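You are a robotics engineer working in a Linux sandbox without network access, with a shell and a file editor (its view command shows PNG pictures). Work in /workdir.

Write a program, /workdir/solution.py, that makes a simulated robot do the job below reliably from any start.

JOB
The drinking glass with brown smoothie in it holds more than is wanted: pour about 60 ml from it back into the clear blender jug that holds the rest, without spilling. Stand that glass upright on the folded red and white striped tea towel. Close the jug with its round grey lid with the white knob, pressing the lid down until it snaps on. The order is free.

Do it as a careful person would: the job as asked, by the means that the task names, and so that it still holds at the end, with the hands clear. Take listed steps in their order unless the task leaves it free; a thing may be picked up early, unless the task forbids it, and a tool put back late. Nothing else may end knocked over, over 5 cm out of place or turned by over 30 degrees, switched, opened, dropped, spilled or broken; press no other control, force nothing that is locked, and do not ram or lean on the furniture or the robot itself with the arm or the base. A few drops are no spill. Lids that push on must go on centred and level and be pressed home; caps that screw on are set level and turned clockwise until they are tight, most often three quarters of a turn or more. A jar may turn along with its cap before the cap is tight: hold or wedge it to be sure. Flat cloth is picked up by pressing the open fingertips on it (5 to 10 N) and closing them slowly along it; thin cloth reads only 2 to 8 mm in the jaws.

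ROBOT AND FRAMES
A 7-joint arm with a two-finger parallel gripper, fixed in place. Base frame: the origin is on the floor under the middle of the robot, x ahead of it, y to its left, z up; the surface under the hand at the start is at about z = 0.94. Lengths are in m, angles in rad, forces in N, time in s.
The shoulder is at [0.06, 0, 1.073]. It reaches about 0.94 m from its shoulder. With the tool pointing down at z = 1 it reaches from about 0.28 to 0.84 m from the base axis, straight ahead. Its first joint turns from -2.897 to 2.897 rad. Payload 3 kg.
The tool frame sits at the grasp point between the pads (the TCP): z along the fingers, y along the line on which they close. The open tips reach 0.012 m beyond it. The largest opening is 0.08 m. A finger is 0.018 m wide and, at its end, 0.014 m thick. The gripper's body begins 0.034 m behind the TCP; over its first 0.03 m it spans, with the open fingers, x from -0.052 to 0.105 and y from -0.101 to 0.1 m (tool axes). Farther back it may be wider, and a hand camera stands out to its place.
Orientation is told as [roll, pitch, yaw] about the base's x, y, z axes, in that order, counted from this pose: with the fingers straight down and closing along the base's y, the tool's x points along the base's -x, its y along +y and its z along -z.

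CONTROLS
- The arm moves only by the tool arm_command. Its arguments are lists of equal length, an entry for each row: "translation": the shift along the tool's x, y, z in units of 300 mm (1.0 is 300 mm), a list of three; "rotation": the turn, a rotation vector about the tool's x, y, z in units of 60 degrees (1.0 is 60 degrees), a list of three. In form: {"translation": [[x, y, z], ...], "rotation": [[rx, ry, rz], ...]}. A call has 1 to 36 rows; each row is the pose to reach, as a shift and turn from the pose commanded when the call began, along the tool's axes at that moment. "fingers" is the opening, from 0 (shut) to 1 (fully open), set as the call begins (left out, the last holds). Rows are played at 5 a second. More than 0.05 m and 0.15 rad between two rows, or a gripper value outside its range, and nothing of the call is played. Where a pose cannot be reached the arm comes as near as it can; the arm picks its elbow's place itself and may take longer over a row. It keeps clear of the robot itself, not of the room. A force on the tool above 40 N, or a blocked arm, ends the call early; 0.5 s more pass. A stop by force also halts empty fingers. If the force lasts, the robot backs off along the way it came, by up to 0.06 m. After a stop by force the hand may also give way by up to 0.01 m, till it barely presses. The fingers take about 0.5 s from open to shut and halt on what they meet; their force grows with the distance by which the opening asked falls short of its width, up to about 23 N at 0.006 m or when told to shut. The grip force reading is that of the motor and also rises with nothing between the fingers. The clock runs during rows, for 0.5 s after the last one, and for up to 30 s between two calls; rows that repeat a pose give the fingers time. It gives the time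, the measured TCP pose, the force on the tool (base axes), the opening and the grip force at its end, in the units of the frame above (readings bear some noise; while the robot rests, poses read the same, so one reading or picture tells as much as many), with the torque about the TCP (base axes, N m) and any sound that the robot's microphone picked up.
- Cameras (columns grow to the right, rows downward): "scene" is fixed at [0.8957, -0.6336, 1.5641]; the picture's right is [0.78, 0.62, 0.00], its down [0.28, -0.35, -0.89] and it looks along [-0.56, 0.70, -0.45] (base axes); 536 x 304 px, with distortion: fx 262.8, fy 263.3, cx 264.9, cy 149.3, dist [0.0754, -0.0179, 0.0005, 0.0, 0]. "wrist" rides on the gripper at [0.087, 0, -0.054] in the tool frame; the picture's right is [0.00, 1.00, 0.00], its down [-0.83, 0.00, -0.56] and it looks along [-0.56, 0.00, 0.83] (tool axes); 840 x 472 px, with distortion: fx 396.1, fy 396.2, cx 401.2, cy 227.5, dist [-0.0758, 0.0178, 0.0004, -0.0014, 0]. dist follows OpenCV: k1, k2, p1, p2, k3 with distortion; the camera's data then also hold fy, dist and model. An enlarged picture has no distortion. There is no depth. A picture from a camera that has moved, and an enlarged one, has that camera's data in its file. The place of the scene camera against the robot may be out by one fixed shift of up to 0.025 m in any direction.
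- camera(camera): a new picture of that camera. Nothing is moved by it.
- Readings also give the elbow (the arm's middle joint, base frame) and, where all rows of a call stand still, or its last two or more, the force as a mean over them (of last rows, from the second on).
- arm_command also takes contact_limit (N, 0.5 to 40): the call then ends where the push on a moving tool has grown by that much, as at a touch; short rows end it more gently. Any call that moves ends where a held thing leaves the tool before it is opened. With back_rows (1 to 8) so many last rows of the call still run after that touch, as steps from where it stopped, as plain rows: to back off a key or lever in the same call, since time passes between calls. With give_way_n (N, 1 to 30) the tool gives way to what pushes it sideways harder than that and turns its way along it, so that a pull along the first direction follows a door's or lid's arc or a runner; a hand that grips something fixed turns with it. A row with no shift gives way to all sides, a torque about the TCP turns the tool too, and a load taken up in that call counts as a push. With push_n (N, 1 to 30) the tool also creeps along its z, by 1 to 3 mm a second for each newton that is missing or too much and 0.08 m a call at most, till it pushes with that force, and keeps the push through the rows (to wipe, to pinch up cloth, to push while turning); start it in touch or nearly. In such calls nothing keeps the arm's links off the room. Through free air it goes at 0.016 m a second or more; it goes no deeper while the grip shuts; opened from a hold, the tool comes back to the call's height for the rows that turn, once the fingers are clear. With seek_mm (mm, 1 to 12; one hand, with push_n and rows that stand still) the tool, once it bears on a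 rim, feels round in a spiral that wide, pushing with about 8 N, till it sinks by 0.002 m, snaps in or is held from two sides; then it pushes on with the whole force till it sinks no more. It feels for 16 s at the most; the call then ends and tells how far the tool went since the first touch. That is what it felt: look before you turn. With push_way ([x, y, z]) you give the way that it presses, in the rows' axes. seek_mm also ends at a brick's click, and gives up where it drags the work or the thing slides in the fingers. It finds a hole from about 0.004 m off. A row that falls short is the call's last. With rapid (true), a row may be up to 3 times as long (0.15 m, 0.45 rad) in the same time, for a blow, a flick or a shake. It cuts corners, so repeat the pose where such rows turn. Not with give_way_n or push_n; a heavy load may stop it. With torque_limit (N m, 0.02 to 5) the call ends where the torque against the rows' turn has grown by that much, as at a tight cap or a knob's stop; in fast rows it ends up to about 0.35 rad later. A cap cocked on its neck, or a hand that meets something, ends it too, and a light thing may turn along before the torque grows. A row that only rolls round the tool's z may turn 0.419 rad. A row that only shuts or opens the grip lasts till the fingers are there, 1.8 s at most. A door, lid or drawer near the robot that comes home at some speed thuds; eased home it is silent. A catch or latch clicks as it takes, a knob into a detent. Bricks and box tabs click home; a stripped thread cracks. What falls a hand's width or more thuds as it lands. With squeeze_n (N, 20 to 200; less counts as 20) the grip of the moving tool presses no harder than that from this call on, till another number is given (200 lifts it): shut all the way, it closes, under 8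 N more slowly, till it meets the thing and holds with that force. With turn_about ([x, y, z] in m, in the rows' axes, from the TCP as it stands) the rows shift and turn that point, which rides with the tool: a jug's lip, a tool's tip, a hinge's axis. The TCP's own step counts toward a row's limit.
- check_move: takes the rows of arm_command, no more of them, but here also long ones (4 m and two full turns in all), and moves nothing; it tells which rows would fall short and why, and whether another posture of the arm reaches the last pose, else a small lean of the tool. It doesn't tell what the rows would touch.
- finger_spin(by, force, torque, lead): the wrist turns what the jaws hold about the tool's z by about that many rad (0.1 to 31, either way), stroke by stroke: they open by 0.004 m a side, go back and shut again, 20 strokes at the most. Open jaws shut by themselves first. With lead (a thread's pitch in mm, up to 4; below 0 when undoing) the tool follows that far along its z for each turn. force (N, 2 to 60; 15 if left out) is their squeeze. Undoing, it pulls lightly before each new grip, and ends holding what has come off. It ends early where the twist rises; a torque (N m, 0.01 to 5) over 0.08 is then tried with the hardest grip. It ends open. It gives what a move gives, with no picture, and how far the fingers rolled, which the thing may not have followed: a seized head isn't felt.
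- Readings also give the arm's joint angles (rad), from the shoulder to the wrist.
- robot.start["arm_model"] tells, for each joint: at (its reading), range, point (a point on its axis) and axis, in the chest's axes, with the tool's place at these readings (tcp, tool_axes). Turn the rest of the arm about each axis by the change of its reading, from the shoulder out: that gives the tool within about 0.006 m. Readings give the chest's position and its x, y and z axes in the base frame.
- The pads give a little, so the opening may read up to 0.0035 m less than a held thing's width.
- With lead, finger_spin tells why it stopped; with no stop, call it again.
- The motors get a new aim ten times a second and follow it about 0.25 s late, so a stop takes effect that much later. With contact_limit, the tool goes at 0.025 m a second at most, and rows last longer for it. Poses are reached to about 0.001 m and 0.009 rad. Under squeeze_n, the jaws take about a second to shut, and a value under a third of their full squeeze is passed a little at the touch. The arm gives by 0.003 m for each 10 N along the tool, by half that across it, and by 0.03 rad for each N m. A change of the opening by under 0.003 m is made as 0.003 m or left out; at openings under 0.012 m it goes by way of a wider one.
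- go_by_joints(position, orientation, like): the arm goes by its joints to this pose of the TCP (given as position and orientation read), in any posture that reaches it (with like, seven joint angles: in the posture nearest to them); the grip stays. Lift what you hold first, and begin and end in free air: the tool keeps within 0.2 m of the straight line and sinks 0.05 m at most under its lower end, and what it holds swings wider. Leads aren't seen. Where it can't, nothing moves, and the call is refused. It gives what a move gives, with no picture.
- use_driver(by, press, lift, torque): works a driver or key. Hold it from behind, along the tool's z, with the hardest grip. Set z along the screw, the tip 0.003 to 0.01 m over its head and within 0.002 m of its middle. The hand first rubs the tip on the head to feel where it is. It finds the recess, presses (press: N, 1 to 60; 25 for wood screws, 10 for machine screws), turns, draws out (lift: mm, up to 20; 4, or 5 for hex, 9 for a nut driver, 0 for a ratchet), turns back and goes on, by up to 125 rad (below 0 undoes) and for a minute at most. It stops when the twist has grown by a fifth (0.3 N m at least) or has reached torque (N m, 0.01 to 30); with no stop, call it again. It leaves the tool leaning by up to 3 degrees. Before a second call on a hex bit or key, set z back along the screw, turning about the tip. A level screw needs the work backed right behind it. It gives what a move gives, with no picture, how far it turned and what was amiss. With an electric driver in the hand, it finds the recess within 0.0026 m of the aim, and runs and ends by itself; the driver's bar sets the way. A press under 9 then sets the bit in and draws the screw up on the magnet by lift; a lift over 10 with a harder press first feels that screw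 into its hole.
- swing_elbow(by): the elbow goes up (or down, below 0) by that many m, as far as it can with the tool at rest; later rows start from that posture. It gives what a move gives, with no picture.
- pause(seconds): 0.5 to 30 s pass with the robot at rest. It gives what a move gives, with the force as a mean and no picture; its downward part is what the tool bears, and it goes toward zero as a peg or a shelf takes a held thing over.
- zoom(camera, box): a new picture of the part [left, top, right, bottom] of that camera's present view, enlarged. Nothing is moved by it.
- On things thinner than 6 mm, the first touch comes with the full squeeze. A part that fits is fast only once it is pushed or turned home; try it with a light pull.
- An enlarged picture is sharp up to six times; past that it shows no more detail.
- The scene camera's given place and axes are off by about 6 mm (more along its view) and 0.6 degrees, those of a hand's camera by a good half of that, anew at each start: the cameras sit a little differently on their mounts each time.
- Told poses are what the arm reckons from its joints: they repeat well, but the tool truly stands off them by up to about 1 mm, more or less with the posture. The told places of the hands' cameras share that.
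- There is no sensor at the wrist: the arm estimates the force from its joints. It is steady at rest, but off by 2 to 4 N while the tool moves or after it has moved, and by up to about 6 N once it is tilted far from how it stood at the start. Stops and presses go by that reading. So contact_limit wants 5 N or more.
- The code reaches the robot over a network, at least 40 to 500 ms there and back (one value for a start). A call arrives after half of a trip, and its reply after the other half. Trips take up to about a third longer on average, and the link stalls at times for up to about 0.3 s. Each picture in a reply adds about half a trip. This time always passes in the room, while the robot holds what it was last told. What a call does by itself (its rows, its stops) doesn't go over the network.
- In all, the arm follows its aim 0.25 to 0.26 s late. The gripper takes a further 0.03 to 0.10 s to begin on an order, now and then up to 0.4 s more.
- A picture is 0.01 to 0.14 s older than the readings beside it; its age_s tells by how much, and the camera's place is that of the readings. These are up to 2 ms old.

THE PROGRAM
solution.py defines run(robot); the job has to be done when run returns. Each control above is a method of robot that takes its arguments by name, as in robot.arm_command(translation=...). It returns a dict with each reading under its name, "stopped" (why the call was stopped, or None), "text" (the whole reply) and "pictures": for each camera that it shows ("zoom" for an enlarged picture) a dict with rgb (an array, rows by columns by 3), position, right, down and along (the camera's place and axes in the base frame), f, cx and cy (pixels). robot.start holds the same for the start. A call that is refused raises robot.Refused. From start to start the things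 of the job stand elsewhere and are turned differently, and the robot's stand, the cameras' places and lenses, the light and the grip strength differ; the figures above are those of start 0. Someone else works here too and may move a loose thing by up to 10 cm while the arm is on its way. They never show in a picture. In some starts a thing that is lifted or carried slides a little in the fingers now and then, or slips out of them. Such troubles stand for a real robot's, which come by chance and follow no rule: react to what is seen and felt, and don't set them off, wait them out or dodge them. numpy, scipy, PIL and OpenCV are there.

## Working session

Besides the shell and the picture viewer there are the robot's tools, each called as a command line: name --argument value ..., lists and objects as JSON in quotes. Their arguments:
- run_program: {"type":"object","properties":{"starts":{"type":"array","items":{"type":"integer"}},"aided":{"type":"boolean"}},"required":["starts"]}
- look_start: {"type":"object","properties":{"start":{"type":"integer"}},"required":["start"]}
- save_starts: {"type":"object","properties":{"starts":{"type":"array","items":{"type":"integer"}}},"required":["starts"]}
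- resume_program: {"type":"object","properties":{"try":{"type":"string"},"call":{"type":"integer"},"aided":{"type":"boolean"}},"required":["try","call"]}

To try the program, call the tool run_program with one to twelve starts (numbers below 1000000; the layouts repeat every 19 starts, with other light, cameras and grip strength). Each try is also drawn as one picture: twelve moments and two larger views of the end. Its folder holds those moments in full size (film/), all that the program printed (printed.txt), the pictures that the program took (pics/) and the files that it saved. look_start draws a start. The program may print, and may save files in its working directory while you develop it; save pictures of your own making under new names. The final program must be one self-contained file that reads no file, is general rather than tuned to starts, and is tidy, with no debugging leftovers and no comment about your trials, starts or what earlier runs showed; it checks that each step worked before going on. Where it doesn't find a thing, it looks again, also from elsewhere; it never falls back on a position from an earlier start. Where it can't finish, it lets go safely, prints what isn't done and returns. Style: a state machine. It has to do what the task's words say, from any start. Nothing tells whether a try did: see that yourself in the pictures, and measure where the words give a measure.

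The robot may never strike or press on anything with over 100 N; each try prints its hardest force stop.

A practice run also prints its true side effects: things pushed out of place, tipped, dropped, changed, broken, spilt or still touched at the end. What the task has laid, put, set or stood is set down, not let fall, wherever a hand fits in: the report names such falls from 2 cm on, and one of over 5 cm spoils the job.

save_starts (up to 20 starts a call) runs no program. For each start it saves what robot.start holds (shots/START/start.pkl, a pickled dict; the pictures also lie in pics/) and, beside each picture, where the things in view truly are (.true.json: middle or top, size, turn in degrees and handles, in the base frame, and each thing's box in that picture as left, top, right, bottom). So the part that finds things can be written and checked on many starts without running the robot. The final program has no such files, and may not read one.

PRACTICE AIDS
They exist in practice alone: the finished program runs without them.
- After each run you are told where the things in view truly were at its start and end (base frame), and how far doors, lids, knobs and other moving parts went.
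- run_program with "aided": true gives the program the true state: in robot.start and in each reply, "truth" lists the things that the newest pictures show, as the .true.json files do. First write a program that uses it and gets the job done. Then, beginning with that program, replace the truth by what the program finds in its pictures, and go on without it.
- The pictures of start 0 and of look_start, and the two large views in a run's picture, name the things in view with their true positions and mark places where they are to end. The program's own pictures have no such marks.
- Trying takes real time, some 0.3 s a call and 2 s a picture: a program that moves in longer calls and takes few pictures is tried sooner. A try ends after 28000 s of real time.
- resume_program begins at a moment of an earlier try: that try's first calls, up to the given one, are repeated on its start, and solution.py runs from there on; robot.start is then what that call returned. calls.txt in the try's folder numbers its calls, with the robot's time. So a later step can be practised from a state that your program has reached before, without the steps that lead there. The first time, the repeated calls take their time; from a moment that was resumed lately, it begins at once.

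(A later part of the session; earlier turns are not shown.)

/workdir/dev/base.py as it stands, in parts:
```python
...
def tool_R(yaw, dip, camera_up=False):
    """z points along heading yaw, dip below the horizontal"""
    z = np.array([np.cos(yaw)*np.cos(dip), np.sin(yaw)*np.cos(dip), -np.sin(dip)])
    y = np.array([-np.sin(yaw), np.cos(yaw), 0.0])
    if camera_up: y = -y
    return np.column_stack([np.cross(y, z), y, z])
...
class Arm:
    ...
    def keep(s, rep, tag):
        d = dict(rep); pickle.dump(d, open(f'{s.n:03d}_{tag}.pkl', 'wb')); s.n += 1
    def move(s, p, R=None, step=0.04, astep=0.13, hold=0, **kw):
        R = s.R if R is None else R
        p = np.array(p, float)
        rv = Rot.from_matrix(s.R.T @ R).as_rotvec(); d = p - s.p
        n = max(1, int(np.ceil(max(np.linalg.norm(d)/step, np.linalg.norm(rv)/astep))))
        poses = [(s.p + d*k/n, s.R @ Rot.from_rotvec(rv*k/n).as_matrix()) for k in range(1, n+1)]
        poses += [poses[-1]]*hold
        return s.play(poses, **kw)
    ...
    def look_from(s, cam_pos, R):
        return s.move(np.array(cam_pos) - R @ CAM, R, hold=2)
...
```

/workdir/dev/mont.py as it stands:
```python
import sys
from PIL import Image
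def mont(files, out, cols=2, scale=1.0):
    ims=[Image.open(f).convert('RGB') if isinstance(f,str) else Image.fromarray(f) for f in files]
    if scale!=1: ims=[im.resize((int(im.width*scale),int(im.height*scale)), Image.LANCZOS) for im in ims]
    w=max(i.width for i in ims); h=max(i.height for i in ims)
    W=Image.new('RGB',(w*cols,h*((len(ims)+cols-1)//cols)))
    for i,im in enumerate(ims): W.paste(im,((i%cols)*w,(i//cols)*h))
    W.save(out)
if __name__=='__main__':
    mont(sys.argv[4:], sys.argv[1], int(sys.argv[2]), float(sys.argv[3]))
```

View /workdir/pics/a.png

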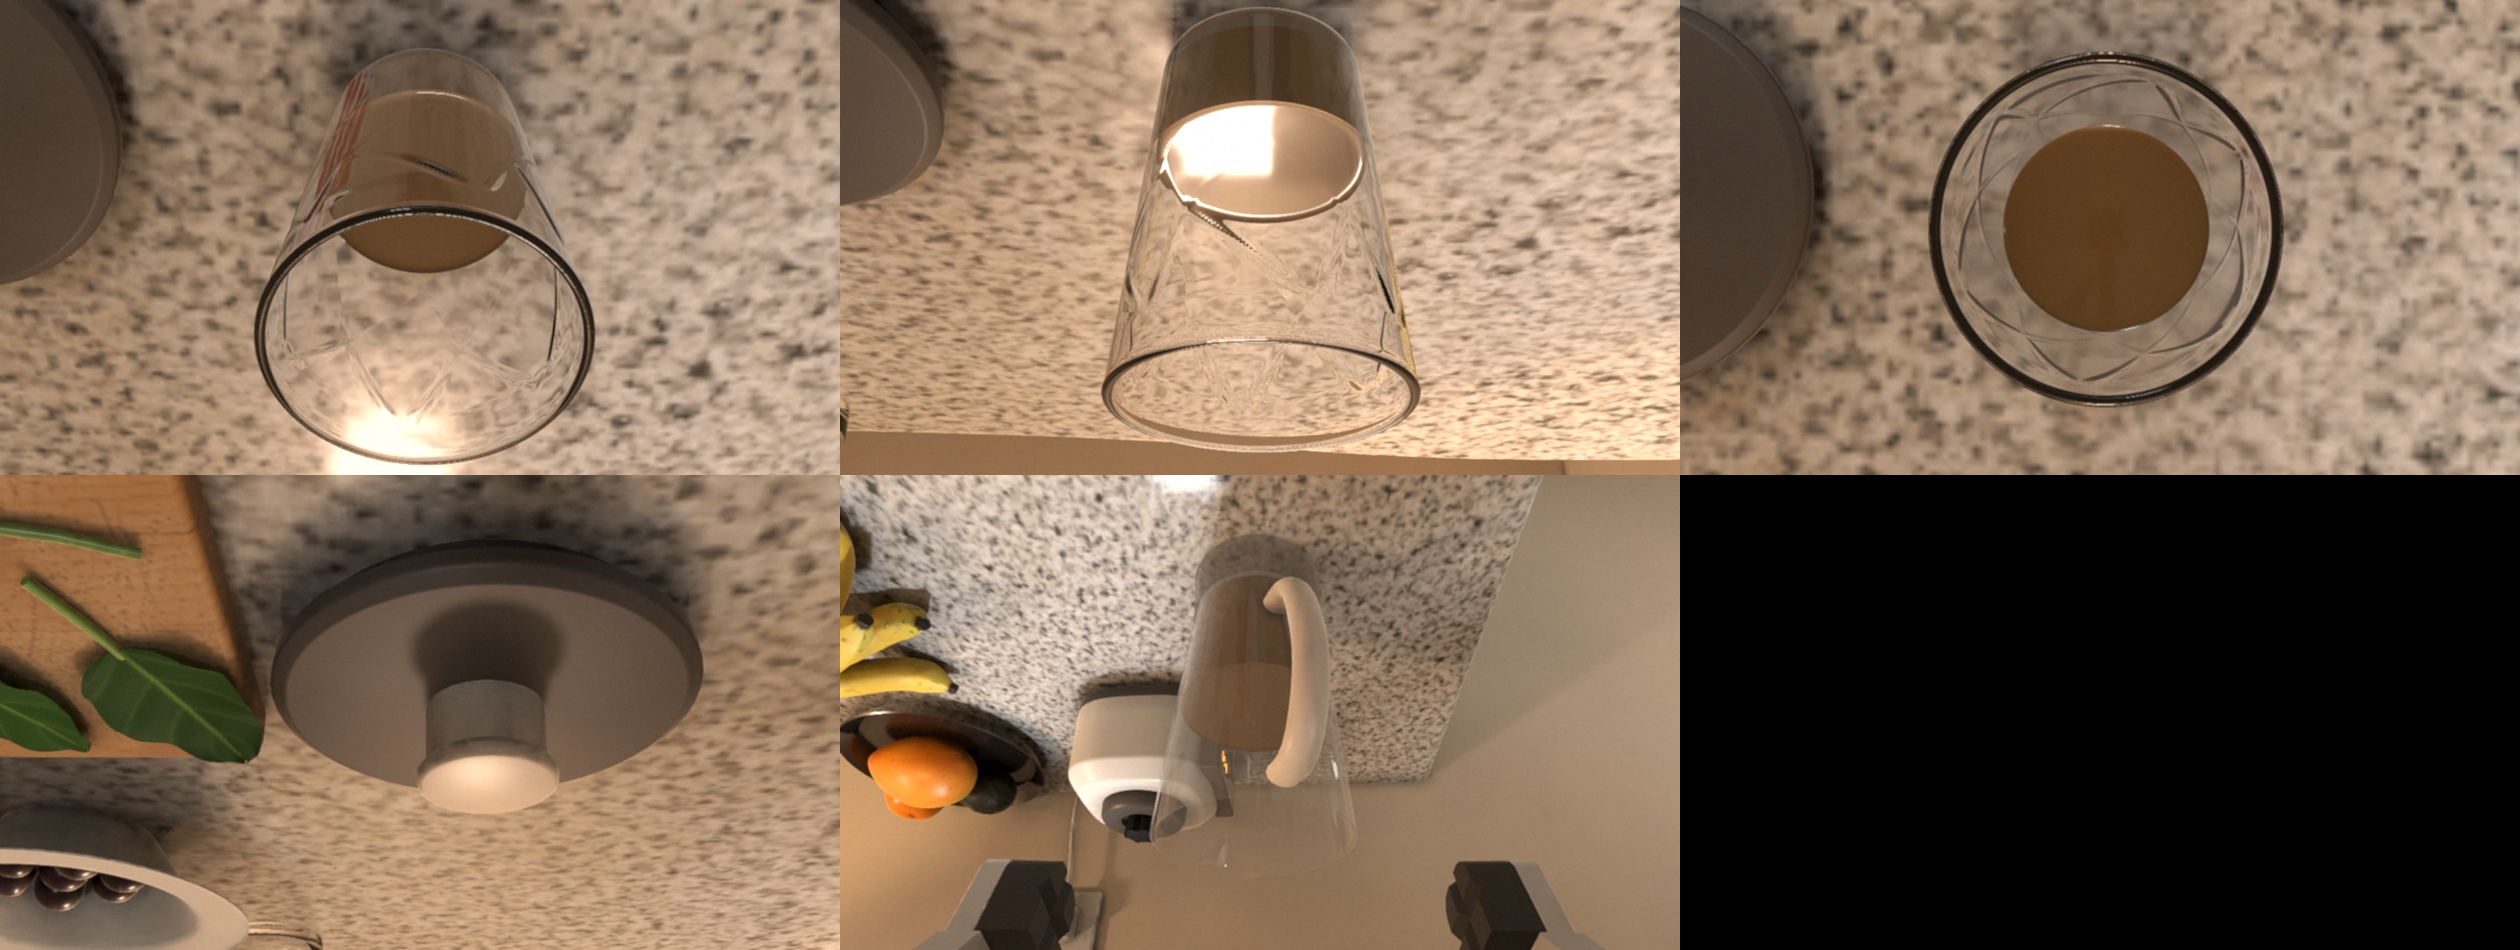

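```bash
cd /workdir; cat > dev/kin0.py <<'EOF'
import numpy as np, pickle, glob
from scipy.spatial.transform import Rotation as Rot
R0 = np.diag([-1.0, 1.0, -1.0])
def R_of(rpy): return Rot.from_euler('xyz', rpy).as_matrix() @ R0
class POE:
    def __init__(s, st):
        m = st['arm_model']; c = np.array(st['chest position']); A = np.array(st['chest axes']).T
        s.at = np.array(m['at']); s.pt = np.array(m['point']) @ A.T + c; s.ax = np.array(m['axis']) @ A.T
        s.ax /= np.linalg.norm(s.ax, axis=1)[:, None]
        s.tcp = A @ np.array(m['tcp']) + c; s.R = A @ np.array(m['tool_axes']).T
    def fk(s, q):
        R = np.eye(3); t = np.zeros(3); P=[]; X=[]
        for i in range(7):
            P.append(R @ s.pt[i] + t); X.append(R @ s.ax[i])
            Q = Rot.from_rotvec(s.ax[i]*(q[i]-s.at[i])).as_matrix()
            t = R @ (s.pt[i] - Q @ s.pt[i]) + t; R = R @ Q
        return R @ s.tcp + t, R @ s.R, np.array(P), np.array(X)
if __name__ == '__main__':
    np.set_printoptions(precision=4, suppress=True)
    for s in (0,5,9):
        st = pickle.load(open(f'shots/{s}/start.pkl','rb'))
        k = POE(st)
        p,R,P,X = k.fk(np.zeros(7)); print(p); print(R); print(np.hstack([P,X]))
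    st = pickle.load(open(f'shots/5/start.pkl','rb')); k = POE(st)
    for f in sorted(glob.glob('runs/002_start5/*.pkl')):
        d = pickle.load(open(f,'rb'))
        if 'joint angles' in d:
            p,R,P,X = k.fk(d['joint angles'])
            print(f, (p-d['position'])*1000, Rot.from_matrix(R.T@R_of(d['orientation'])).as_rotvec(), P[3]-d['elbow'])
EOF
python3 dev/kin0.py
```

```text
[-0.0284  0.0002  1.9801]
[[ 1.      0.0003 -0.0001]
 [-0.0003  1.      0.0002]
 [ 0.0001 -0.0002  1.    ]]
[[ 0.0599  0.0001  1.0731  0.      0.      1.    ]
 [ 0.0599  0.0001  1.0731  0.0002  1.      0.    ]
 [ 0.0598  0.0001  1.3891 -0.0001 -0.      1.    ]
 [ 0.1424  0.0001  1.3891  0.0002  1.     -0.0001]
 [ 0.0597  0.0001  1.7731 -0.0001  0.0001  1.    ]
 [ 0.0597  0.0001  1.7731  0.0002  1.     -0.0001]
 [-0.0283  0.0002  1.8801 -0.0001  0.0002  1.    ]]
[-0.0281 -0.0001  1.9799]
[[ 1.      0.0001 -0.    ]
 [-0.0001  1.     -0.    ]
 [ 0.      0.      1.    ]]
[[ 0.0599 -0.0001  1.0729  0.      0.      1.    ]
 [ 0.0599 -0.0001  1.0729  0.      1.      0.    ]
 [ 0.0599 -0.0001  1.3889  0.0001 -0.      1.    ]
 [ 0.1424 -0.0001  1.3889  0.0001  1.      0.    ]
 [ 0.0599 -0.0001  1.7729  0.      0.      1.    ]
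 [ 0.0599 -0.0001  1.7729  0.      1.      0.    ]
 [-0.0281 -0.0001  1.8799 -0.     -0.      1.    ]]
[-0.0282  0.0002  1.9799]
[[ 1.     -0.     -0.0001]
 [ 0.      1.      0.    ]
 [ 0.0001 -0.      1.    ]]
[[ 0.0599  0.0001  1.073   0.      0.      1.    ]
 [ 0.0599  0.0001  1.073   0.      1.      0.    ]
 [ 0.0599  0.0001  1.389  -0.0001 -0.      1.    ]
 [ 0.1424  0.0001  1.389   0.0001  1.      0.    ]
 [ 0.0598  0.0001  1.7729 -0.      0.      1.    ]
 [ 0.0598  0.0001  1.7729 -0.0001  1.     -0.    ]
 [-0.0283  0.0001  1.8799 -0.0001  0.      1.    ]]
runs/002_start5/000_g1.pkl [ 0.0301 -0.3308  0.4533] [ 0.0002  0.0017 -0.0002] [ 0.0005 -0.0004  0.0003]
runs/002_start5/002_g2.pkl [-0.1978 -0.5738  0.6713] [ 0.0019  0.0022 -0.0026] [-0.0002 -0.0003 -0.0002]
runs/002_start5/004_g3.pkl [-0.0769 -0.8093 -0.1149] [ 0.0007  0.0007 -0.0018] [ 0.     -0.0004  0.0002]
runs/002_start5/006_l1.pkl [-0.4596 -0.1658  0.5685] [-0.0011  0.0006  0.0004] [ 0.      0.0002 -0.0006]
runs/002_start5/007_l2.pkl [ 0.1908  0.3217 -0.0395] [0.0008 0.0002 0.0015] [-0.0004 -0.0002 -0.0006]
runs/002_start5/009_j1.pkl [ 0.077  -0.6236 -0.1002] [ 0.0004 -0.0008  0.    ] [-0.0005 -0.0006 -0.0005]
runs/002_start5/010_j2.pkl [0.1754 0.0265 0.1662] [-0.0004 -0.0005  0.0003] [ 0.0002  0.0003 -0.0003]
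runs/002_start5/011_j3.pkl [ 0.2027 -0.391   0.1454] [-0.0007  0.0014 -0.0024] [-0.0004 -0.0001 -0.0001]
```

```bash
cd /workdir; cat > dev/kin.py <<'EOF'
SHOULDER = np.array([0.06, 0.0, 1.073])
UPPER = np.array([0.0825, 0.0, 0.316]); FORE = np.array([-0.0825, 0.0, 0.384]); HAND = np.array([-0.088, 0.0, 0.207])
LIMITS = np.array([[-2.86234, 2.86234], [-1.72788, 1.72788], [-2.86234, 2.86234], [0.10472, 3.03687], [-2.86234, 2.86234], [-0.57596, 3.12414], [-3.64774, 2.07694]])
def rz(a):
    a = np.asarray(a, float); c, s, o, i = np.cos(a), np.sin(a), np.zeros_like(a), np.ones_like(a)
    return np.stack([c, -s, o, s, c, o, o, o, i], -1).reshape(a.shape + (3, 3))
def ry(a):
    a = np.asarray(a, float); c, s, o, i = np.cos(a), np.sin(a), np.zeros_like(a), np.ones_like(a)
    return np.stack([c, o, s, o, i, o, -s, o, c], -1).reshape(a.shape + (3, 3))
def wrap(a): return (a + np.pi) % (2*np.pi) - np.pi
def frames(q):
    q = np.asarray(q, float)
    R3 = rz(q[..., 0]) @ ry(q[..., 1]) @ rz(q[..., 2])
    E = SHOULDER + R3 @ UPPER
    R4 = R3 @ ry(q[..., 3])
    W = E + R4 @ FORE
    R5 = R4 @ rz(q[..., 4]); R6 = R5 @ ry(q[..., 5])
    return dict(R3=R3, E=E, R4=R4, W=W, R5=R5, R6=R6, p=W + R6 @ HAND, R=R6 @ rz(q[..., 6]))
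def postures(p, R, j7):
    """all joint solutions for the given last-joint angles"""
    j7 = np.asarray(j7, float)
    R6 = R @ rz(-j7)
    v = SHOULDER - (p - R6 @ HAND)
    a, b = np.linalg.norm(UPPER), np.linalg.norm(FORE)
    c = ((v*v).sum(-1) - a*a - b*b) / (2*a*b)
    with np.errstate(invalid='ignore'):
        j4 = np.arccos(c) + np.arctan2(UPPER[0], UPPER[2]) - np.arctan2(FORE[0], FORE[2])
        v4 = -FORE - ry(-j4) @ UPPER
        v6 = np.einsum('nji,nj->ni', R6, v)
        spread = np.arccos(v4[:, 2] / np.hypot(v6[:, 0], v6[:, 2]))
    out = []
    for sg in (1, -1):
        j6 = wrap(-np.arctan2(v6[:, 0], v6[:, 2]) + sg*spread)
        v5 = np.einsum('nij,nj->ni', ry(j6), v6)
        j5 = wrap(np.arctan2(v4[:, 1], v4[:, 0]) - np.arctan2(v5[:, 1], v5[:, 0]))
        R3 = R6 @ ry(-j6) @ rz(-j5) @ ry(-j4)
        for s2 in (1, -1):
            j2 = s2*np.arccos(np.clip(R3[:, 2, 2], -1, 1))
            j1 = np.arctan2(s2*R3[:, 1, 2], s2*R3[:, 0, 2]); j3 = np.arctan2(s2*R3[:, 2, 1], -s2*R3[:, 2, 0])
            out.append(np.stack([j1, j2, j3, j4, j5, j6, j7], -1))
    q = np.concatenate(out)
    ok = np.all((q > LIMITS[:, 0]) & (q < LIMITS[:, 1]), axis=1)
    return q[ok]
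EOF
cat > dev/t1.py <<'EOF'
exec(open('dev/base.py').read()); exec(open('dev/kin.py').read())
np.set_printoptions(precision=2, suppress=True, linewidth=200)
st = pickle.load(open('shots/5/start.pkl','rb'))
f = frames(st['joint angles']); print(f['p'], st['position'])
for g, rels in (([0.592,-0.1], (0,20,45,80)), ([0.909,-0.321], (0,10,20)), ([0.272,-0.148], (90,110,130))):
  rad = np.arctan2(g[1], g[0]-0.06)
  for rel in rels:
    R = tool_R(rad+np.radians(rel), np.radians(10), True)
    p = np.array(g+[0.99])
    Q = postures(p, R, np.arange(-3.6, 2.07, 0.12))
    F = frames(Q)
    print(g, rel, len(Q), np.abs(F['p']-p).max() if len(Q) else '')
    for q,E,W in zip(Q,F['E'],F['W']):
        if abs(q[0])<1.7 and E[2]>1.12 and W[2]>1.03: print('    ', q, E, W)
EOF
python3 dev/t1.py
```

```text
[0.41 0.04 1.45] [0.4083, 0.0436, 1.4509]
[0.592, -0.1] 0 0 
[0.592, -0.1] 20 36 6.938893903907228e-16
     [ 1.34  0.07 -1.63  2.59  2.56  0.94  0.36] [ 0.14 -0.    1.39] [ 0.4  -0.1   1.11]
     [ 1.32  0.22 -1.6   2.6   2.58  1.02  0.48] [0.16 0.04 1.38] [ 0.4  -0.09  1.1 ]
     [ 1.32  0.38 -1.59  2.62  2.61  1.1   0.6 ] [0.17 0.09 1.37] [ 0.4  -0.08  1.1 ]
     [ 1.33  0.54 -1.58  2.64  2.66  1.17  0.72] [0.18 0.14 1.34] [ 0.39 -0.07  1.09]
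     [ 1.33  0.7  -1.56  2.65  2.71  1.24  0.84] [0.19 0.18 1.31] [ 0.39 -0.07  1.08]
     [ 1.34  0.85 -1.55  2.66  2.76  1.29  0.96] [0.19 0.21 1.28] [ 0.39 -0.06  1.08]
     [ 1.35  1.01 -1.53  2.67  2.83  1.34  1.08] [0.2  0.24 1.24] [ 0.39 -0.06  1.07]
     [ 1.27 -1.14 -1.66  2.42  2.85  0.37 -0.96] [ 0.05 -0.3   1.2 ] [ 0.41 -0.2   1.08]
     [ 1.27 -1.07 -1.65  2.43  2.8   0.39 -0.84] [ 0.06 -0.29  1.22] [ 0.41 -0.2   1.08]
     [ 1.27 -0.99 -1.64  2.44  2.74  0.42 -0.72] [ 0.06 -0.28  1.24] [ 0.41 -0.19  1.09]
     [ 1.28 -0.9  -1.63  2.46  2.7   0.45 -0.6 ] [ 0.07 -0.26  1.26] [ 0.41 -0.18  1.1 ]
     [ 1.28 -0.81 -1.63  2.47  2.65  0.49 -0.48] [ 0.07 -0.25  1.29] [ 0.41 -0.17  1.1 ]
     [ 1.28 -0.71 -1.62  2.49  2.62  0.54 -0.36] [ 0.08 -0.22  1.31] [ 0.41 -0.16  1.11]
     [ 1.28 -0.61 -1.62  2.5   2.58  0.59 -0.24] [ 0.09 -0.2   1.33] [ 0.41 -0.15  1.11]
     [ 1.29 -0.49 -1.61  2.52  2.56  0.65 -0.12] [ 0.1  -0.17  1.35] [ 0.41 -0.14  1.11]
     [ 1.29 -0.36 -1.61  2.54  2.55  0.71  0.  ] [ 0.11 -0.13  1.37] [ 0.41 -0.13  1.11]
     [ 1.29 -0.23 -1.6   2.55  2.54  0.79  0.12] [ 0.12 -0.09  1.38] [ 0.4  -0.12  1.11]
     [ 1.27 -0.08 -1.58  2.57  2.54  0.86  0.24] [ 0.13 -0.05  1.39] [ 0.4  -0.11  1.11]
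[0.592, -0.1] 45 74 3.3306690738754696e-16
     [ 1.27 -1.26 -1.55  2.46  1.3   0.05  0.48] [ 0.05 -0.31  1.17] [ 0.41 -0.17  1.1 ]
     [ 1.27 -1.35 -1.54  2.49  1.13 -0.02  0.6 ] [ 0.05 -0.32  1.15] [ 0.41 -0.17  1.1 ]
     [ 1.26 -1.39 -1.55  2.52  0.98 -0.05  0.72] [ 0.04 -0.32  1.13] [ 0.4  -0.16  1.09]
     [ 1.26 -1.41 -1.56  2.54  0.84 -0.07  0.84] [ 0.04 -0.32  1.12] [ 0.4  -0.16  1.08]
     [-1.6   0.25  1.17  2.46  1.84  0.96  0.48] [ 0.13 -0.11  1.37] [ 0.41 -0.17  1.1 ]
     [ 0.69  0.23 -1.16  2.49  2.01  1.32  0.6 ] [0.19 0.01 1.37] [ 0.41 -0.17  1.1 ]
     [ 0.94  0.54 -1.43  2.52  2.16  1.57  0.72] [0.23 0.09 1.34] [ 0.4  -0.16  1.09]
     [ 0.99  0.79 -1.49  2.54  2.3   1.76  0.84] [0.25 0.15 1.29] [ 0.4  -0.16  1.08]
     [ 1.02  1.   -1.51  2.57  2.45  1.89  0.96] [0.27 0.19 1.24] [ 0.39 -0.15  1.08]
     [ 1.04  1.18 -1.51  2.58  2.59  1.99  1.08] [0.28 0.21 1.19] [ 0.39 -0.15  1.07]
     [ 1.05  1.33 -1.5   2.6   2.74  2.06  1.2 ] [0.28 0.23 1.14] [ 0.38 -0.14  1.06]
     [ 1.54 -0.25 -1.97  2.46  1.84  0.96  0.48] [ 0.13 -0.11  1.37] [ 0.41 -0.17  1.1 ]
[0.592, -0.1] 80 28 4.163336342344337e-16
     [-1.19  0.43  0.68  2.14  1.14  1.36  0.72] [ 0.18 -0.16  1.33] [ 0.47 -0.26  1.09]
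     [-1.56  0.66  1.11  2.16  0.9   1.13  0.84] [ 0.14 -0.22  1.3 ] [ 0.46 -0.26  1.08]
     [-1.68  0.86  1.26  2.19  0.71  0.99  0.96] [ 0.11 -0.26  1.26] [ 0.46 -0.26  1.08]
     [ 1.58 -0.66 -2.03  2.16  0.9   1.13  0.84] [ 0.14 -0.22  1.3 ] [ 0.46 -0.26  1.08]
     [ 1.46 -0.86 -1.88  2.19  0.71  0.99  0.96] [ 0.11 -0.26  1.26] [ 0.46 -0.26  1.08]
     [ 1.4  -1.02 -1.81  2.21  0.53  0.9   1.08] [ 0.09 -0.29  1.22] [ 0.45 -0.26  1.07]
     [ 1.36 -1.15 -1.76  2.22  0.35  0.85  1.2 ] [ 0.08 -0.31  1.19] [ 0.45 -0.26  1.06]
     [ 1.33 -1.28 -1.73  2.23  0.18  0.82  1.32] [ 0.07 -0.32  1.15] [ 0.44 -0.26  1.05]
     [ 0.6   1.09 -1.41  2.14  2.    2.4   0.72] [0.34 0.09 1.21] [ 0.47 -0.26  1.09]
     [ 0.63  1.3  -1.49  2.16  2.24  2.57  0.84] [0.36 0.11 1.15] [ 0.46 -0.26  1.08]
[0.909, -0.321] 0 74 1.2212453270876722e-15
[0.909, -0.321] 10 68 7.771561172376096e-16
     [-0.5   1.17  0.4   0.72  2.27  0.1   0.48] [ 0.36 -0.13  1.13] [ 0.73 -0.25  1.1 ]
     [-0.41  1.12  0.17  0.77  2.36  0.16  0.6 ] [ 0.36 -0.11  1.14] [ 0.73 -0.24  1.1 ]
     [-0.31  1.1  -0.05  0.81  2.43  0.23  0.72] [ 0.36 -0.1   1.14] [ 0.73 -0.23  1.09]
     [-0.2   1.1  -0.27  0.85  2.49  0.28  0.84] [ 0.37 -0.08  1.14] [ 0.73 -0.22  1.08]
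     [-0.1   1.13 -0.47  0.88  2.56  0.34  0.96] [ 0.37 -0.07  1.14] [ 0.73 -0.21  1.08]
     [ 0.    1.18 -0.67  0.91  2.63  0.39  1.08] [ 0.38 -0.05  1.13] [ 0.73 -0.21  1.07]
     [ 0.08  1.24 -0.86  0.94  2.69  0.43  1.2 ] [ 0.38 -0.04  1.12] [ 0.73 -0.2   1.06]
[0.909, -0.321] 20 31 4.996003610813204e-16
     [-0.51  1.09  0.3   0.89  1.95  0.31  0.84] [ 0.35 -0.13  1.15] [ 0.72 -0.25  1.08]
     [-0.29  1.06 -0.15  0.94  2.2   0.46  0.96] [ 0.36 -0.1   1.16] [ 0.71 -0.25  1.08]
     [-0.11  1.1  -0.5   0.98  2.38  0.57  1.08] [ 0.37 -0.07  1.15] [ 0.71 -0.24  1.07]
     [ 0.03  1.18 -0.78  1.01  2.53  0.65  1.2 ] [ 0.38 -0.05  1.14] [ 0.71 -0.24  1.06]
[0.272, -0.148] 90 33 3.3306690738754696e-16
     [ 0.33  1.39 -1.66  2.62  1.05  2.83 -0.36] [0.38 0.02 1.14] [ 0.19 -0.32  1.11]
     [ 0.35  1.24 -1.67  2.64  1.08  2.71 -0.24] [0.37 0.02 1.18] [ 0.18 -0.31  1.11]
     [ 0.38  1.06 -1.69  2.67  1.09  2.56 -0.12] [0.34 0.02 1.24] [ 0.17 -0.31  1.11]
     [ 0.42  0.83 -1.72  2.7   1.08  2.38  0.  ] [0.3  0.02 1.29] [ 0.16 -0.3   1.11]
     [ 0.51  0.59 -1.8   2.72  1.04  2.17  0.12] [0.24 0.01 1.35] [ 0.16 -0.3   1.11]
     [ 0.71  0.35 -2.    2.75  0.98  1.97  0.24] [ 0.17 -0.01  1.38] [ 0.15 -0.29  1.11]
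     [ 1.42  0.17 -2.72  2.77  0.89  1.79  0.36] [ 0.09 -0.03  1.4 ] [ 0.14 -0.29  1.11]
     [-0.55 -0.23 -0.77  2.8   0.8   1.63  0.48] [ 0.02 -0.04  1.39] [ 0.13 -0.28  1.1 ]
     [-0.19 -0.4  -1.16  2.82  0.69  1.5   0.6 ] [-0.04 -0.06  1.38] [ 0.12 -0.28  1.1 ]
     [-0.07 -0.57 -1.31  2.83  0.58  1.39  0.72] [-0.1  -0.07  1.35] [ 0.11 -0.27  1.09]
     [-0.02 -0.73 -1.4   2.85  0.46  1.32  0.84] [-0.14 -0.08  1.32] [ 0.11 -0.27  1.08]
     [-0.   -0.88 -1.46  2.86  0.33  1.26  0.96] [-0.18 -0.08  1.28] [ 0.1  -0.27  1.08]
     [ 0.01 -1.02 -1.52  2.87  0.2   1.22  1.08] [-0.21 -0.08  1.24] [ 0.1  -0.26  1.07]
     [ 0.01 -1.15 -1.58  2.87  0.07  1.2   1.2 ] [-0.23 -0.09  1.2 ] [ 0.09 -0.26  1.06]
     [ 0.01 -1.28 -1.64  2.87 -0.06  1.2   1.32] [-0.24 -0.08  1.16] [ 0.09 -0.26  1.05]
[0.272, -0.148] 110 46 4.440892098500626e-16
     [ 0.35  1.34 -1.59  2.42  0.81  2.74 -0.6 ] [0.38 0.03 1.15] [ 0.27 -0.35  1.1 ]
     [ 0.36  1.22 -1.58  2.45  0.84  2.66 -0.48] [0.37 0.03 1.18] [ 0.26 -0.34  1.1 ]
     [ 0.37  1.08 -1.58  2.47  0.86  2.56 -0.36] [0.35 0.02 1.22] [ 0.25 -0.34  1.11]
     [ 0.38  0.92 -1.57  2.49  0.87  2.45 -0.24] [0.32 0.02 1.26] [ 0.24 -0.34  1.11]
     [ 0.39  0.75 -1.57  2.52  0.86  2.32 -0.12] [0.29 0.   1.31] [ 0.23 -0.33  1.11]
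     [ 0.4   0.55 -1.57  2.54  0.83  2.19  0.  ] [ 0.25 -0.01  1.34] [ 0.22 -0.33  1.11]
     [ 0.41  0.36 -1.59  2.56  0.79  2.06  0.12] [ 0.19 -0.03  1.37] [ 0.21 -0.33  1.11]
     [ 0.46  0.16 -1.64  2.58  0.73  1.94  0.24] [ 0.14 -0.05  1.39] [ 0.2  -0.33  1.11]
     [-0.08 -0.04 -1.1   2.6   0.66  1.82  0.36] [ 0.08 -0.08  1.39] [ 0.19 -0.32  1.11]
     [ 0.3  -0.22 -1.48  2.62  0.58  1.72  0.48] [ 0.03 -0.1   1.38] [ 0.18 -0.32  1.1 ]
     [ 0.32 -0.39 -1.52  2.64  0.49  1.64  0.6 ] [-0.03 -0.12  1.37] [ 0.17 -0.32  1.1 ]
     [ 0.33 -0.56 -1.55  2.65  0.4   1.57  0.72] [-0.07 -0.13  1.34] [ 0.17 -0.32  1.09]
     [ 0.33 -0.72 -1.57  2.66  0.3   1.52  0.84] [-0.11 -0.14  1.31] [ 0.16 -0.32  1.08]
     [ 0.32 -0.87 -1.59  2.67  0.2   1.48  0.96] [-0.14 -0.16  1.27] [ 0.15 -0.32  1.08]
     [ 0.31 -1.02 -1.61  2.67  0.1   1.46  1.08] [-0.17 -0.16  1.23] [ 0.15 -0.32  1.07]
     [ 0.31 -1.17 -1.64  2.67 -0.01  1.45  1.2 ] [-0.19 -0.17  1.19] [ 0.14 -0.32  1.06]
     [ 0.29 -1.32 -1.66  2.67 -0.11  1.46  1.32] [-0.21 -0.17  1.15] [ 0.14 -0.32  1.05]
[0.272, -0.148] 130 49 2.220446049250313e-16
     [ 0.43  1.38 -1.54  2.28  0.61  2.66 -0.84] [0.38 0.05 1.13] [ 0.35 -0.34  1.08]
     [ 0.43  1.26 -1.52  2.3   0.64  2.6  -0.72] [0.37 0.05 1.16] [ 0.35 -0.33  1.09]
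     [ 0.43  1.14 -1.51  2.32  0.66  2.53 -0.6 ] [0.36 0.04 1.2 ] [ 0.34 -0.33  1.1 ]
     [ 0.42  1.01 -1.49  2.34  0.67  2.45 -0.48] [0.34 0.04 1.24] [ 0.33 -0.33  1.1 ]
     [ 0.41  0.86 -1.47  2.36  0.66  2.37 -0.36] [0.32 0.02 1.27] [ 0.32 -0.33  1.11]
     [ 0.39  0.71 -1.44  2.38  0.65  2.29 -0.24] [0.29 0.01 1.31] [ 0.31 -0.33  1.11]
     [ 0.35  0.55 -1.39  2.4   0.63  2.2  -0.12] [ 0.26 -0.01  1.33] [ 0.3  -0.34  1.11]
     [ 0.28  0.39 -1.32  2.41  0.59  2.11  0.  ] [ 0.22 -0.04  1.36] [ 0.29 -0.34  1.11]
     [ 0.11  0.23 -1.14  2.43  0.55  2.03  0.12] [ 0.17 -0.06  1.37] [ 0.28 -0.34  1.11]
     [-0.61  0.1  -0.41  2.45  0.5   1.95  0.24] [ 0.13 -0.09  1.38] [ 0.27 -0.34  1.11]
     [ 1.17 -0.15 -2.19  2.46  0.44  1.88  0.36] [ 0.08 -0.11  1.38] [ 0.26 -0.34  1.11]
     [ 0.83 -0.3  -1.86  2.47  0.37  1.82  0.48] [ 0.04 -0.14  1.37] [ 0.25 -0.34  1.1 ]
     [ 0.72 -0.46 -1.76  2.48  0.3   1.77  0.6 ] [-0.   -0.16  1.35] [ 0.24 -0.34  1.1 ]
     [ 0.67 -0.61 -1.71  2.49  0.23  1.74  0.72] [-0.04 -0.18  1.33] [ 0.23 -0.34  1.09]
     [ 0.63 -0.76 -1.69  2.5   0.15  1.71  0.84] [-0.07 -0.2   1.29] [ 0.22 -0.35  1.08]
     [ 0.61 -0.92 -1.68  2.5   0.07  1.69  0.96] [-0.1  -0.21  1.26] [ 0.22 -0.35  1.08]
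     [ 0.59 -1.07 -1.67  2.5  -0.01  1.69  1.08] [-0.13 -0.22  1.22] [ 0.21 -0.35  1.07]
     [ 0.57 -1.22 -1.67  2.5  -0.09  1.7   1.2 ] [-0.15 -0.23  1.17] [ 0.21 -0.35  1.06]
     [ 0.56 -1.37 -1.67  2.5  -0.17  1.72  1.32] [-0.16 -0.23  1.13] [ 0.2  -0.35  1.05]
```

```bash
cd /workdir; cat > dev/ex2.py <<'EOF'
def shot(a, tag, box=None):
    rep = a.r.camera(camera='wrist') if box is None else a.r.zoom(camera='wrist', box=box)
    rep['tool'] = (a.last['position'], a.last['orientation'], a.last['joint angles']); a.keep(rep, tag); return rep
def run(robot):
    a = Arm(robot)
    g = np.array([0.887, -0.204, 0.94]); j = np.array([0.486, 0.262, 0.94]); l = np.array([0.56,-0.285,0.94])
    a.move([0.6,-0.1,1.25])
    R = tool_R(-0.35, np.radians(34))
    a.move([0.75,-0.15,1.2], R)
    for h in (0.114, 0.05):
        a.look_from(g + [0,0,h] - 0.2 * (R @ ALONG), R)
        shot(a, 'gside'); shot(a, 'gsidez', [260, 90, 540, 365] if h < 0.1 else [260, 0, 540, 275])
    a.move(a.p + [-0.03,0,0.15])
    a.move([0.55,-0.05,1.3], tool_R(0, np.pi/2))
    for yaw in (0, 1.57):
        R = tool_R(yaw, np.radians(124))
        a.look_from(l + [0,0,0.25], R); shot(a, 'ltop'); shot(a, 'ltopz', [260, 90, 540, 365])
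    a.move([0.45,-0.1,1.35], tool_R(0, np.pi/2))
    a.move([0.45,0.2,1.35], tool_R(0, np.pi/2))
    for yaw in (0.3, 1.8, -1.2):
        R = tool_R(yaw, np.radians(115))
        a.look_from(j + [0,0,0.245] - 0.17 * (R @ ALONG), R); shot(a, 'jtop')
    R = tool_R(1.57, np.radians(50))
    a.move([0.5,0.1,1.35], tool_R(1.57, np.pi/2))
    a.look_from(j + [0,0,0.15] - 0.33 * (R @ ALONG), R); shot(a, 'jside'); shot(a, 'jsidez', [200, 30, 600, 430])
    R = tool_R(1.57, np.radians(34))
    a.look_from(j + [0,0,0.245] - 0.28 * (R @ ALONG), R); shot(a, 'jside'); shot(a, 'jsidez', [250, 100, 550, 350])
    a.look_from(j + [0,0,0.13] - 0.3 * (R @ ALONG), R); shot(a, 'jside')
    rep = robot.zoom(camera='scene', box=[300, 110, 380, 210]); a.keep(rep, 'scz')
    rep = robot.zoom(camera='scene', box=[160, 195, 230, 245]); a.keep(rep, 'scz')
EOF
cat dev/base.py dev/ex2.py > solution.py
```

```text
(no output)
```

run_program --starts '[2]' --aided true

```text
start 2: the program ran to its end; ended at 65 s after 35 calls; force stops 0; side effects: none; picture: runs/003_start2/film.png
truly, at the start (base frame, m): patterned glass middle [0.887, -0.204, 0.997], turned 75.0 degrees; blender jug middle [0.486, 0.262, 1.063], turned -11.0 degrees; folded tea towel middle [0.573, -0.045, 0.948], turned 5.0 degrees
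truly, at the end (base frame, m): patterned glass middle [0.887, -0.204, 0.997], turned 75.0 degrees; blender jug middle [0.486, 0.262, 1.063], turned -11.0 degrees; folded tea towel middle [0.573, -0.045, 0.948], turned 5.0 degrees; blender lid middle [0.58, -0.27, 0.964], turned -90.0 degrees; banana middle [0.804, 0.288, 1.026], turned -90.0 degrees; banana middle [0.786, 0.297, 0.981], turned -90.0 degrees; banana middle [0.775, 0.34, 1.024], turned -90.0 degrees; banana middle [0.827, 0.272, 0.98], turned -90.0 degrees; banana middle [0.849, 0.274, 1.037], turned -90.0 degrees
truly, parts that move: drive coupling turns from 0 (shut) to 360 (open) degrees: 0 at the start, 0 to 0 on the way, 0 at the end; pulse button slides from 0 (shut) to 4 (open) mm: -0 at the start, -0 to -0 on the way, -0 at the end; blender speed dial turns from 0 (shut) to 135 (open) degrees: 0 at the start, 0 to 0 on the way, 0 at the end
os=[0.6001, -0.1002, 1.2505] err=0.5mm 0.0020 F=[2.8, -0.4, -0.2] gap=0.0801 q=[-0.002, -0.024, -0.178, 1.637, -0.005, 1.531, -0.18] stop=None
t=5.4 pos=[0.75, -0.1495, 1.2] err=0.5mm 0.0044 F=[1.6, -0.2, -2.2] gap=0.0801 q=[0.002, 0.113, -0.278, 1.984, -0.595, 0.084, 0.665] stop=None
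t=7.4 pos=[0.7868, -0.167, 1.0959] err=0.5mm 0.0038 F=[0.7, 1.1, -1.7] gap=0.0801 q=[0.106, 0.387, -0.469, 1.897, -0.723, -0.12, 0.874] stop=None
t=10.7 pos=[0.787, -0.1668, 1.0322] err=0.7mm 0.0038 F=[1.9, 1.9, -2.0] gap=0.0801 q=[0.281, 0.559, -0.689, 1.916, -0.656, -0.283, 0.937] stop=None
t=14.0 pos=[0.7567, -0.1667, 1.1815] err=0.9mm 0.0018 F=[2.7, 1.4, -1.5] gap=0.0801 q=[-0.075, 0.164, -0.227, 1.97, -0.559, 0.042, 0.616] stop=None
t=16.9 pos=[0.5503, -0.0495, 1.3001] err=0.6mm 0.0067 F=[1.4, 1.7, -0.2] gap=0.0801 q=[-0.094, -0.175, -0.007, 1.677, 0.0, 1.634, -0.103] stop=None
t=19.9 pos=[0.6018, -0.2849, 1.0964] err=0.2mm 0.0037 F=[1.4, 0.6, -1.4] gap=0.0801 q=[-0.288, 0.618, -0.173, 1.098, -0.159, 1.967, -0.48] stop=None
t=25.5 pos=[0.5608, -0.2428, 1.0964] err=0.8mm 0.0026 F=[1.4, 1.0, -1.5] gap=0.0801 q=[-0.229, -0.068, -0.079, 2.164, -0.707, 0.977, -1.491] stop=None
t=30.6 pos=[0.4504, -0.0993, 1.3499] err=0.8mm 0.0036 F=[1.0, 0.2, -1.7] gap=0.0801 q=[-0.267, -0.393, 0.012, 1.756, 0.007, 1.775, -0.253] stop=None
t=33.3 pos=[0.4495, 0.2012, 1.3504] err=1.4mm 0.0036 F=[2.2, 0.9, -0.6] gap=0.0801 q=[-0.131, -0.33, 0.463, 1.651, 0.145, 1.782, 0.34] stop=None
t=35.6 pos=[0.5141, 0.2709, 1.2672] err=0.2mm 0.0045 F=[1.8, 1.0, -0.5] gap=0.0801 q=[0.033, 0.319, 0.613, 1.152, -0.038, 2.136, 0.351] stop=None
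t=40.2 pos=[0.4791, 0.2909, 1.2675] err=0.4mm 0.0025 F=[0.4, 0.3, -2.4] gap=0.0801 q=[0.009, -0.016, 0.752, 1.581, -0.372, 1.789, -1.082] stop=None
t=47.0 pos=[0.497, 0.2342, 1.2672] err=0.5mm 0.0037 F=[0.8, 0.8, -1.0] gap=0.0801 q=[-0.215, -0.229, 0.459, 1.826, 0.532, 1.588, 1.424] stop=None
t=53.3 pos=[0.4999, 0.1003, 1.3498] err=0.4mm 0.0022 F=[1.6, -0.8, 0.0] gap=0.0801 q=[-0.119, -0.255, 0.274, 1.613, 0.07, 1.777, -1.41] stop=None
t=55.9 pos=[0.486, 0.0458, 1.1951] err=0.6mm 0.0016 F=[2.5, 0.4, -1.6] gap=0.0801 q=[-0.11, -0.389, -0.066, 2.238, 0.665, 1.461, -1.874] stop=None
t=59.5 pos=[0.4857, 0.0751, 1.227] err=0.4mm 0.0032 F=[0.2, 0.8, -1.1] gap=0.0801 q=[-0.066, -0.382, -0.133, 2.239, 0.906, 1.548, -1.909] stop=None
t=63.1 pos=[0.4858, 0.0554, 1.1118] err=0.1mm 0.0042 F=[0.2, 0.6, -2.5] gap=0.0801 q=[-0.105, -0.279, -0.133, 2.405, 0.922, 1.419, -2.147] stop=None
```

```bash
cd /workdir; ls runs/003_start2/*.pkl | xargs -n1 basename | tr '\n' ' '; cat > dev/pk.py <<'EOF'
import pickle, glob, sys, numpy as np
sys.path.insert(0,'/workdir/dev')
from mont import mont
def load(run, i):
    f = glob.glob(f'/workdir/runs/{run}*/{i:03d}_*.pkl')[0]
    return pickle.load(open(f,'rb'))
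def pic(run, i):
    return list(load(run,i)['pictures'].values())[0]
if __name__=='__main__':
    mont([pic(sys.argv[1], int(i))['rgb'] for i in sys.argv[4:]], '/workdir/pics/a.png', int(sys.argv[2]), float(sys.argv[3]))
EOF
python3 dev/pk.py 003 2 1 1 3 5 17; python3 -c "
import sys; sys.path.insert(0,'dev')
from pk import *
for i in (4,8): print([ (t['name'],t['centre'],t['size'],t['foot_top_z']) for t in load('003',i)['truth']])
print(load('003',4).keys())"
```

```text
000_gside.pkl 001_gsidez.pkl 002_gside.pkl 003_gsidez.pkl 004_ltop.pkl 005_ltopz.pkl 006_ltop.pkl 007_ltopz.pkl 008_jtop.pkl 009_jtop.pkl 010_jtop.pkl 011_jside.pkl 012_jsidez.pkl 013_jside.pkl 014_jsidez.pkl 015_jside.pkl 016_scz.pkl 017_scz.pkl [('patterned glass', [0.887, -0.204, 0.997], [0.084, 0.083, 0.114], [0.94, 1.054]), ('blender jug', [0.486, 0.262, 1.063], [0.205, 0.132, 0.245], [0.94, 1.185]), ('folded tea towel', [0.573, -0.045, 0.948], [0.158, 0.164, 0.017], [0.939, 0.957]), ('blender lid', [0.58, -0.27, 0.964], [0.138, 0.138, 0.049], [0.94, 0.989]), ('spinach leaf', [0.568, -0.374, 0.959], [0.112, 0.049, 0.008], [0.954, 0.965]), ('spinach leaf', [0.567, -0.441, 0.959], [0.108, 0.05, 0.008], [0.951, 0.967]), ('spinach leaf', [0.493, -0.413, 0.96], [0.105, 0.044, 0.009], [0.954, 0.965]), ('jabuticaba berry', [0.733, -0.428, 0.957], [0.024, 0.024, 0.023], [0.943, 0.971]), ('jabuticaba berry', [0.714, -0.444, 0.957], [0.025, 0.025, 0.024], [0.94, 0.974]), ('wooden board', [0.535, -0.472, 0.948], [0.25, 0.18, 0.016], [0.94, 0.956]), ('spinach leaf', [0.584, -0.488, 0.96], [0.103, 0.043, 0.009], [0.954, 0.966]), ('berry dish', [0.735, -0.455, 0.96], [0.17, 0.167, 0.04], [0.94, 0.98]), ('jabuticaba berry', [0.734, -0.458, 0.956], [0.023, 0.023, 0.022], [0.942, 0.971]), ('jabuticaba berry', [0.715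, -0.475, 0.956], [0.023, 0.023, 0.022], [0.941, 0.971]), ('jabuticaba berry', [0.756, -0.468, 0.957], [0.025, 0.025, 0.024], [0.941, 0.974]), ('jabuticaba berry', [0.734, -0.484, 0.957], [0.024, 0.024, 0.023], [0.941, 0.973])]Traceback (most recent call last):
  File "<string>", line 4, in <module>
    for i in (4,8): print([ (t['name'],t['centre'],t['size'],t['foot_top_z']) for t in load('003',i)['truth']])
                                                   ~^^^^^^^^
KeyError: 'size'
```

View /workdir/pics/a.png

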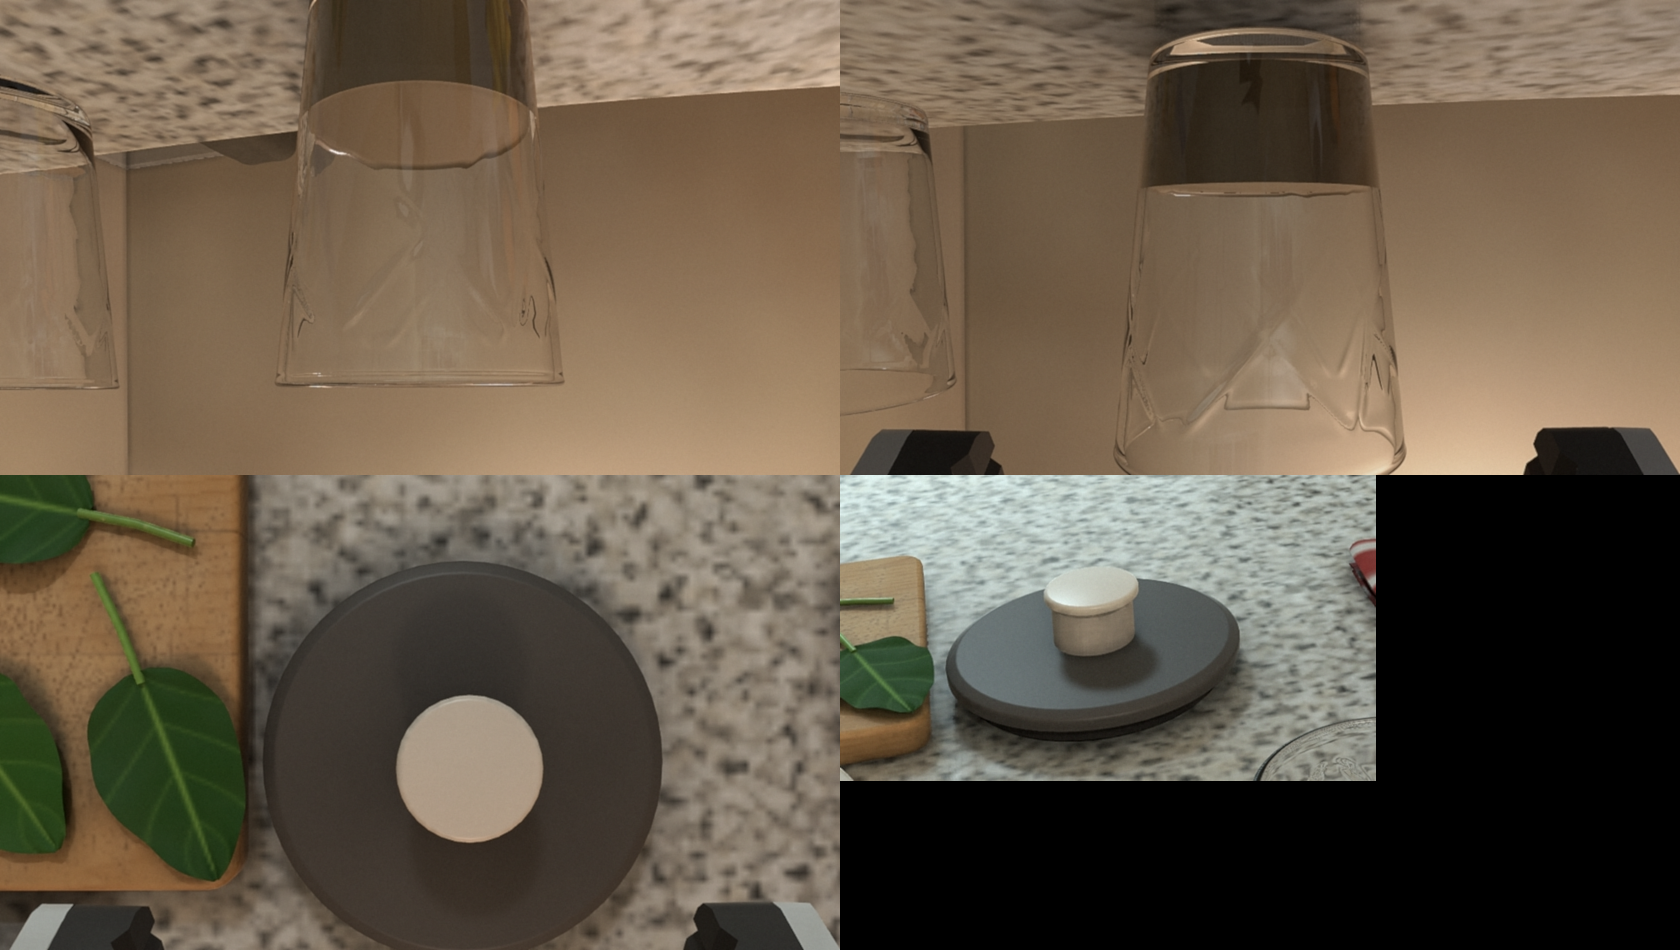

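```bash
cd /workdir; python3 dev/pk.py 003 2 1 8 9 12 14 15 16
```

```text
(no output)
```

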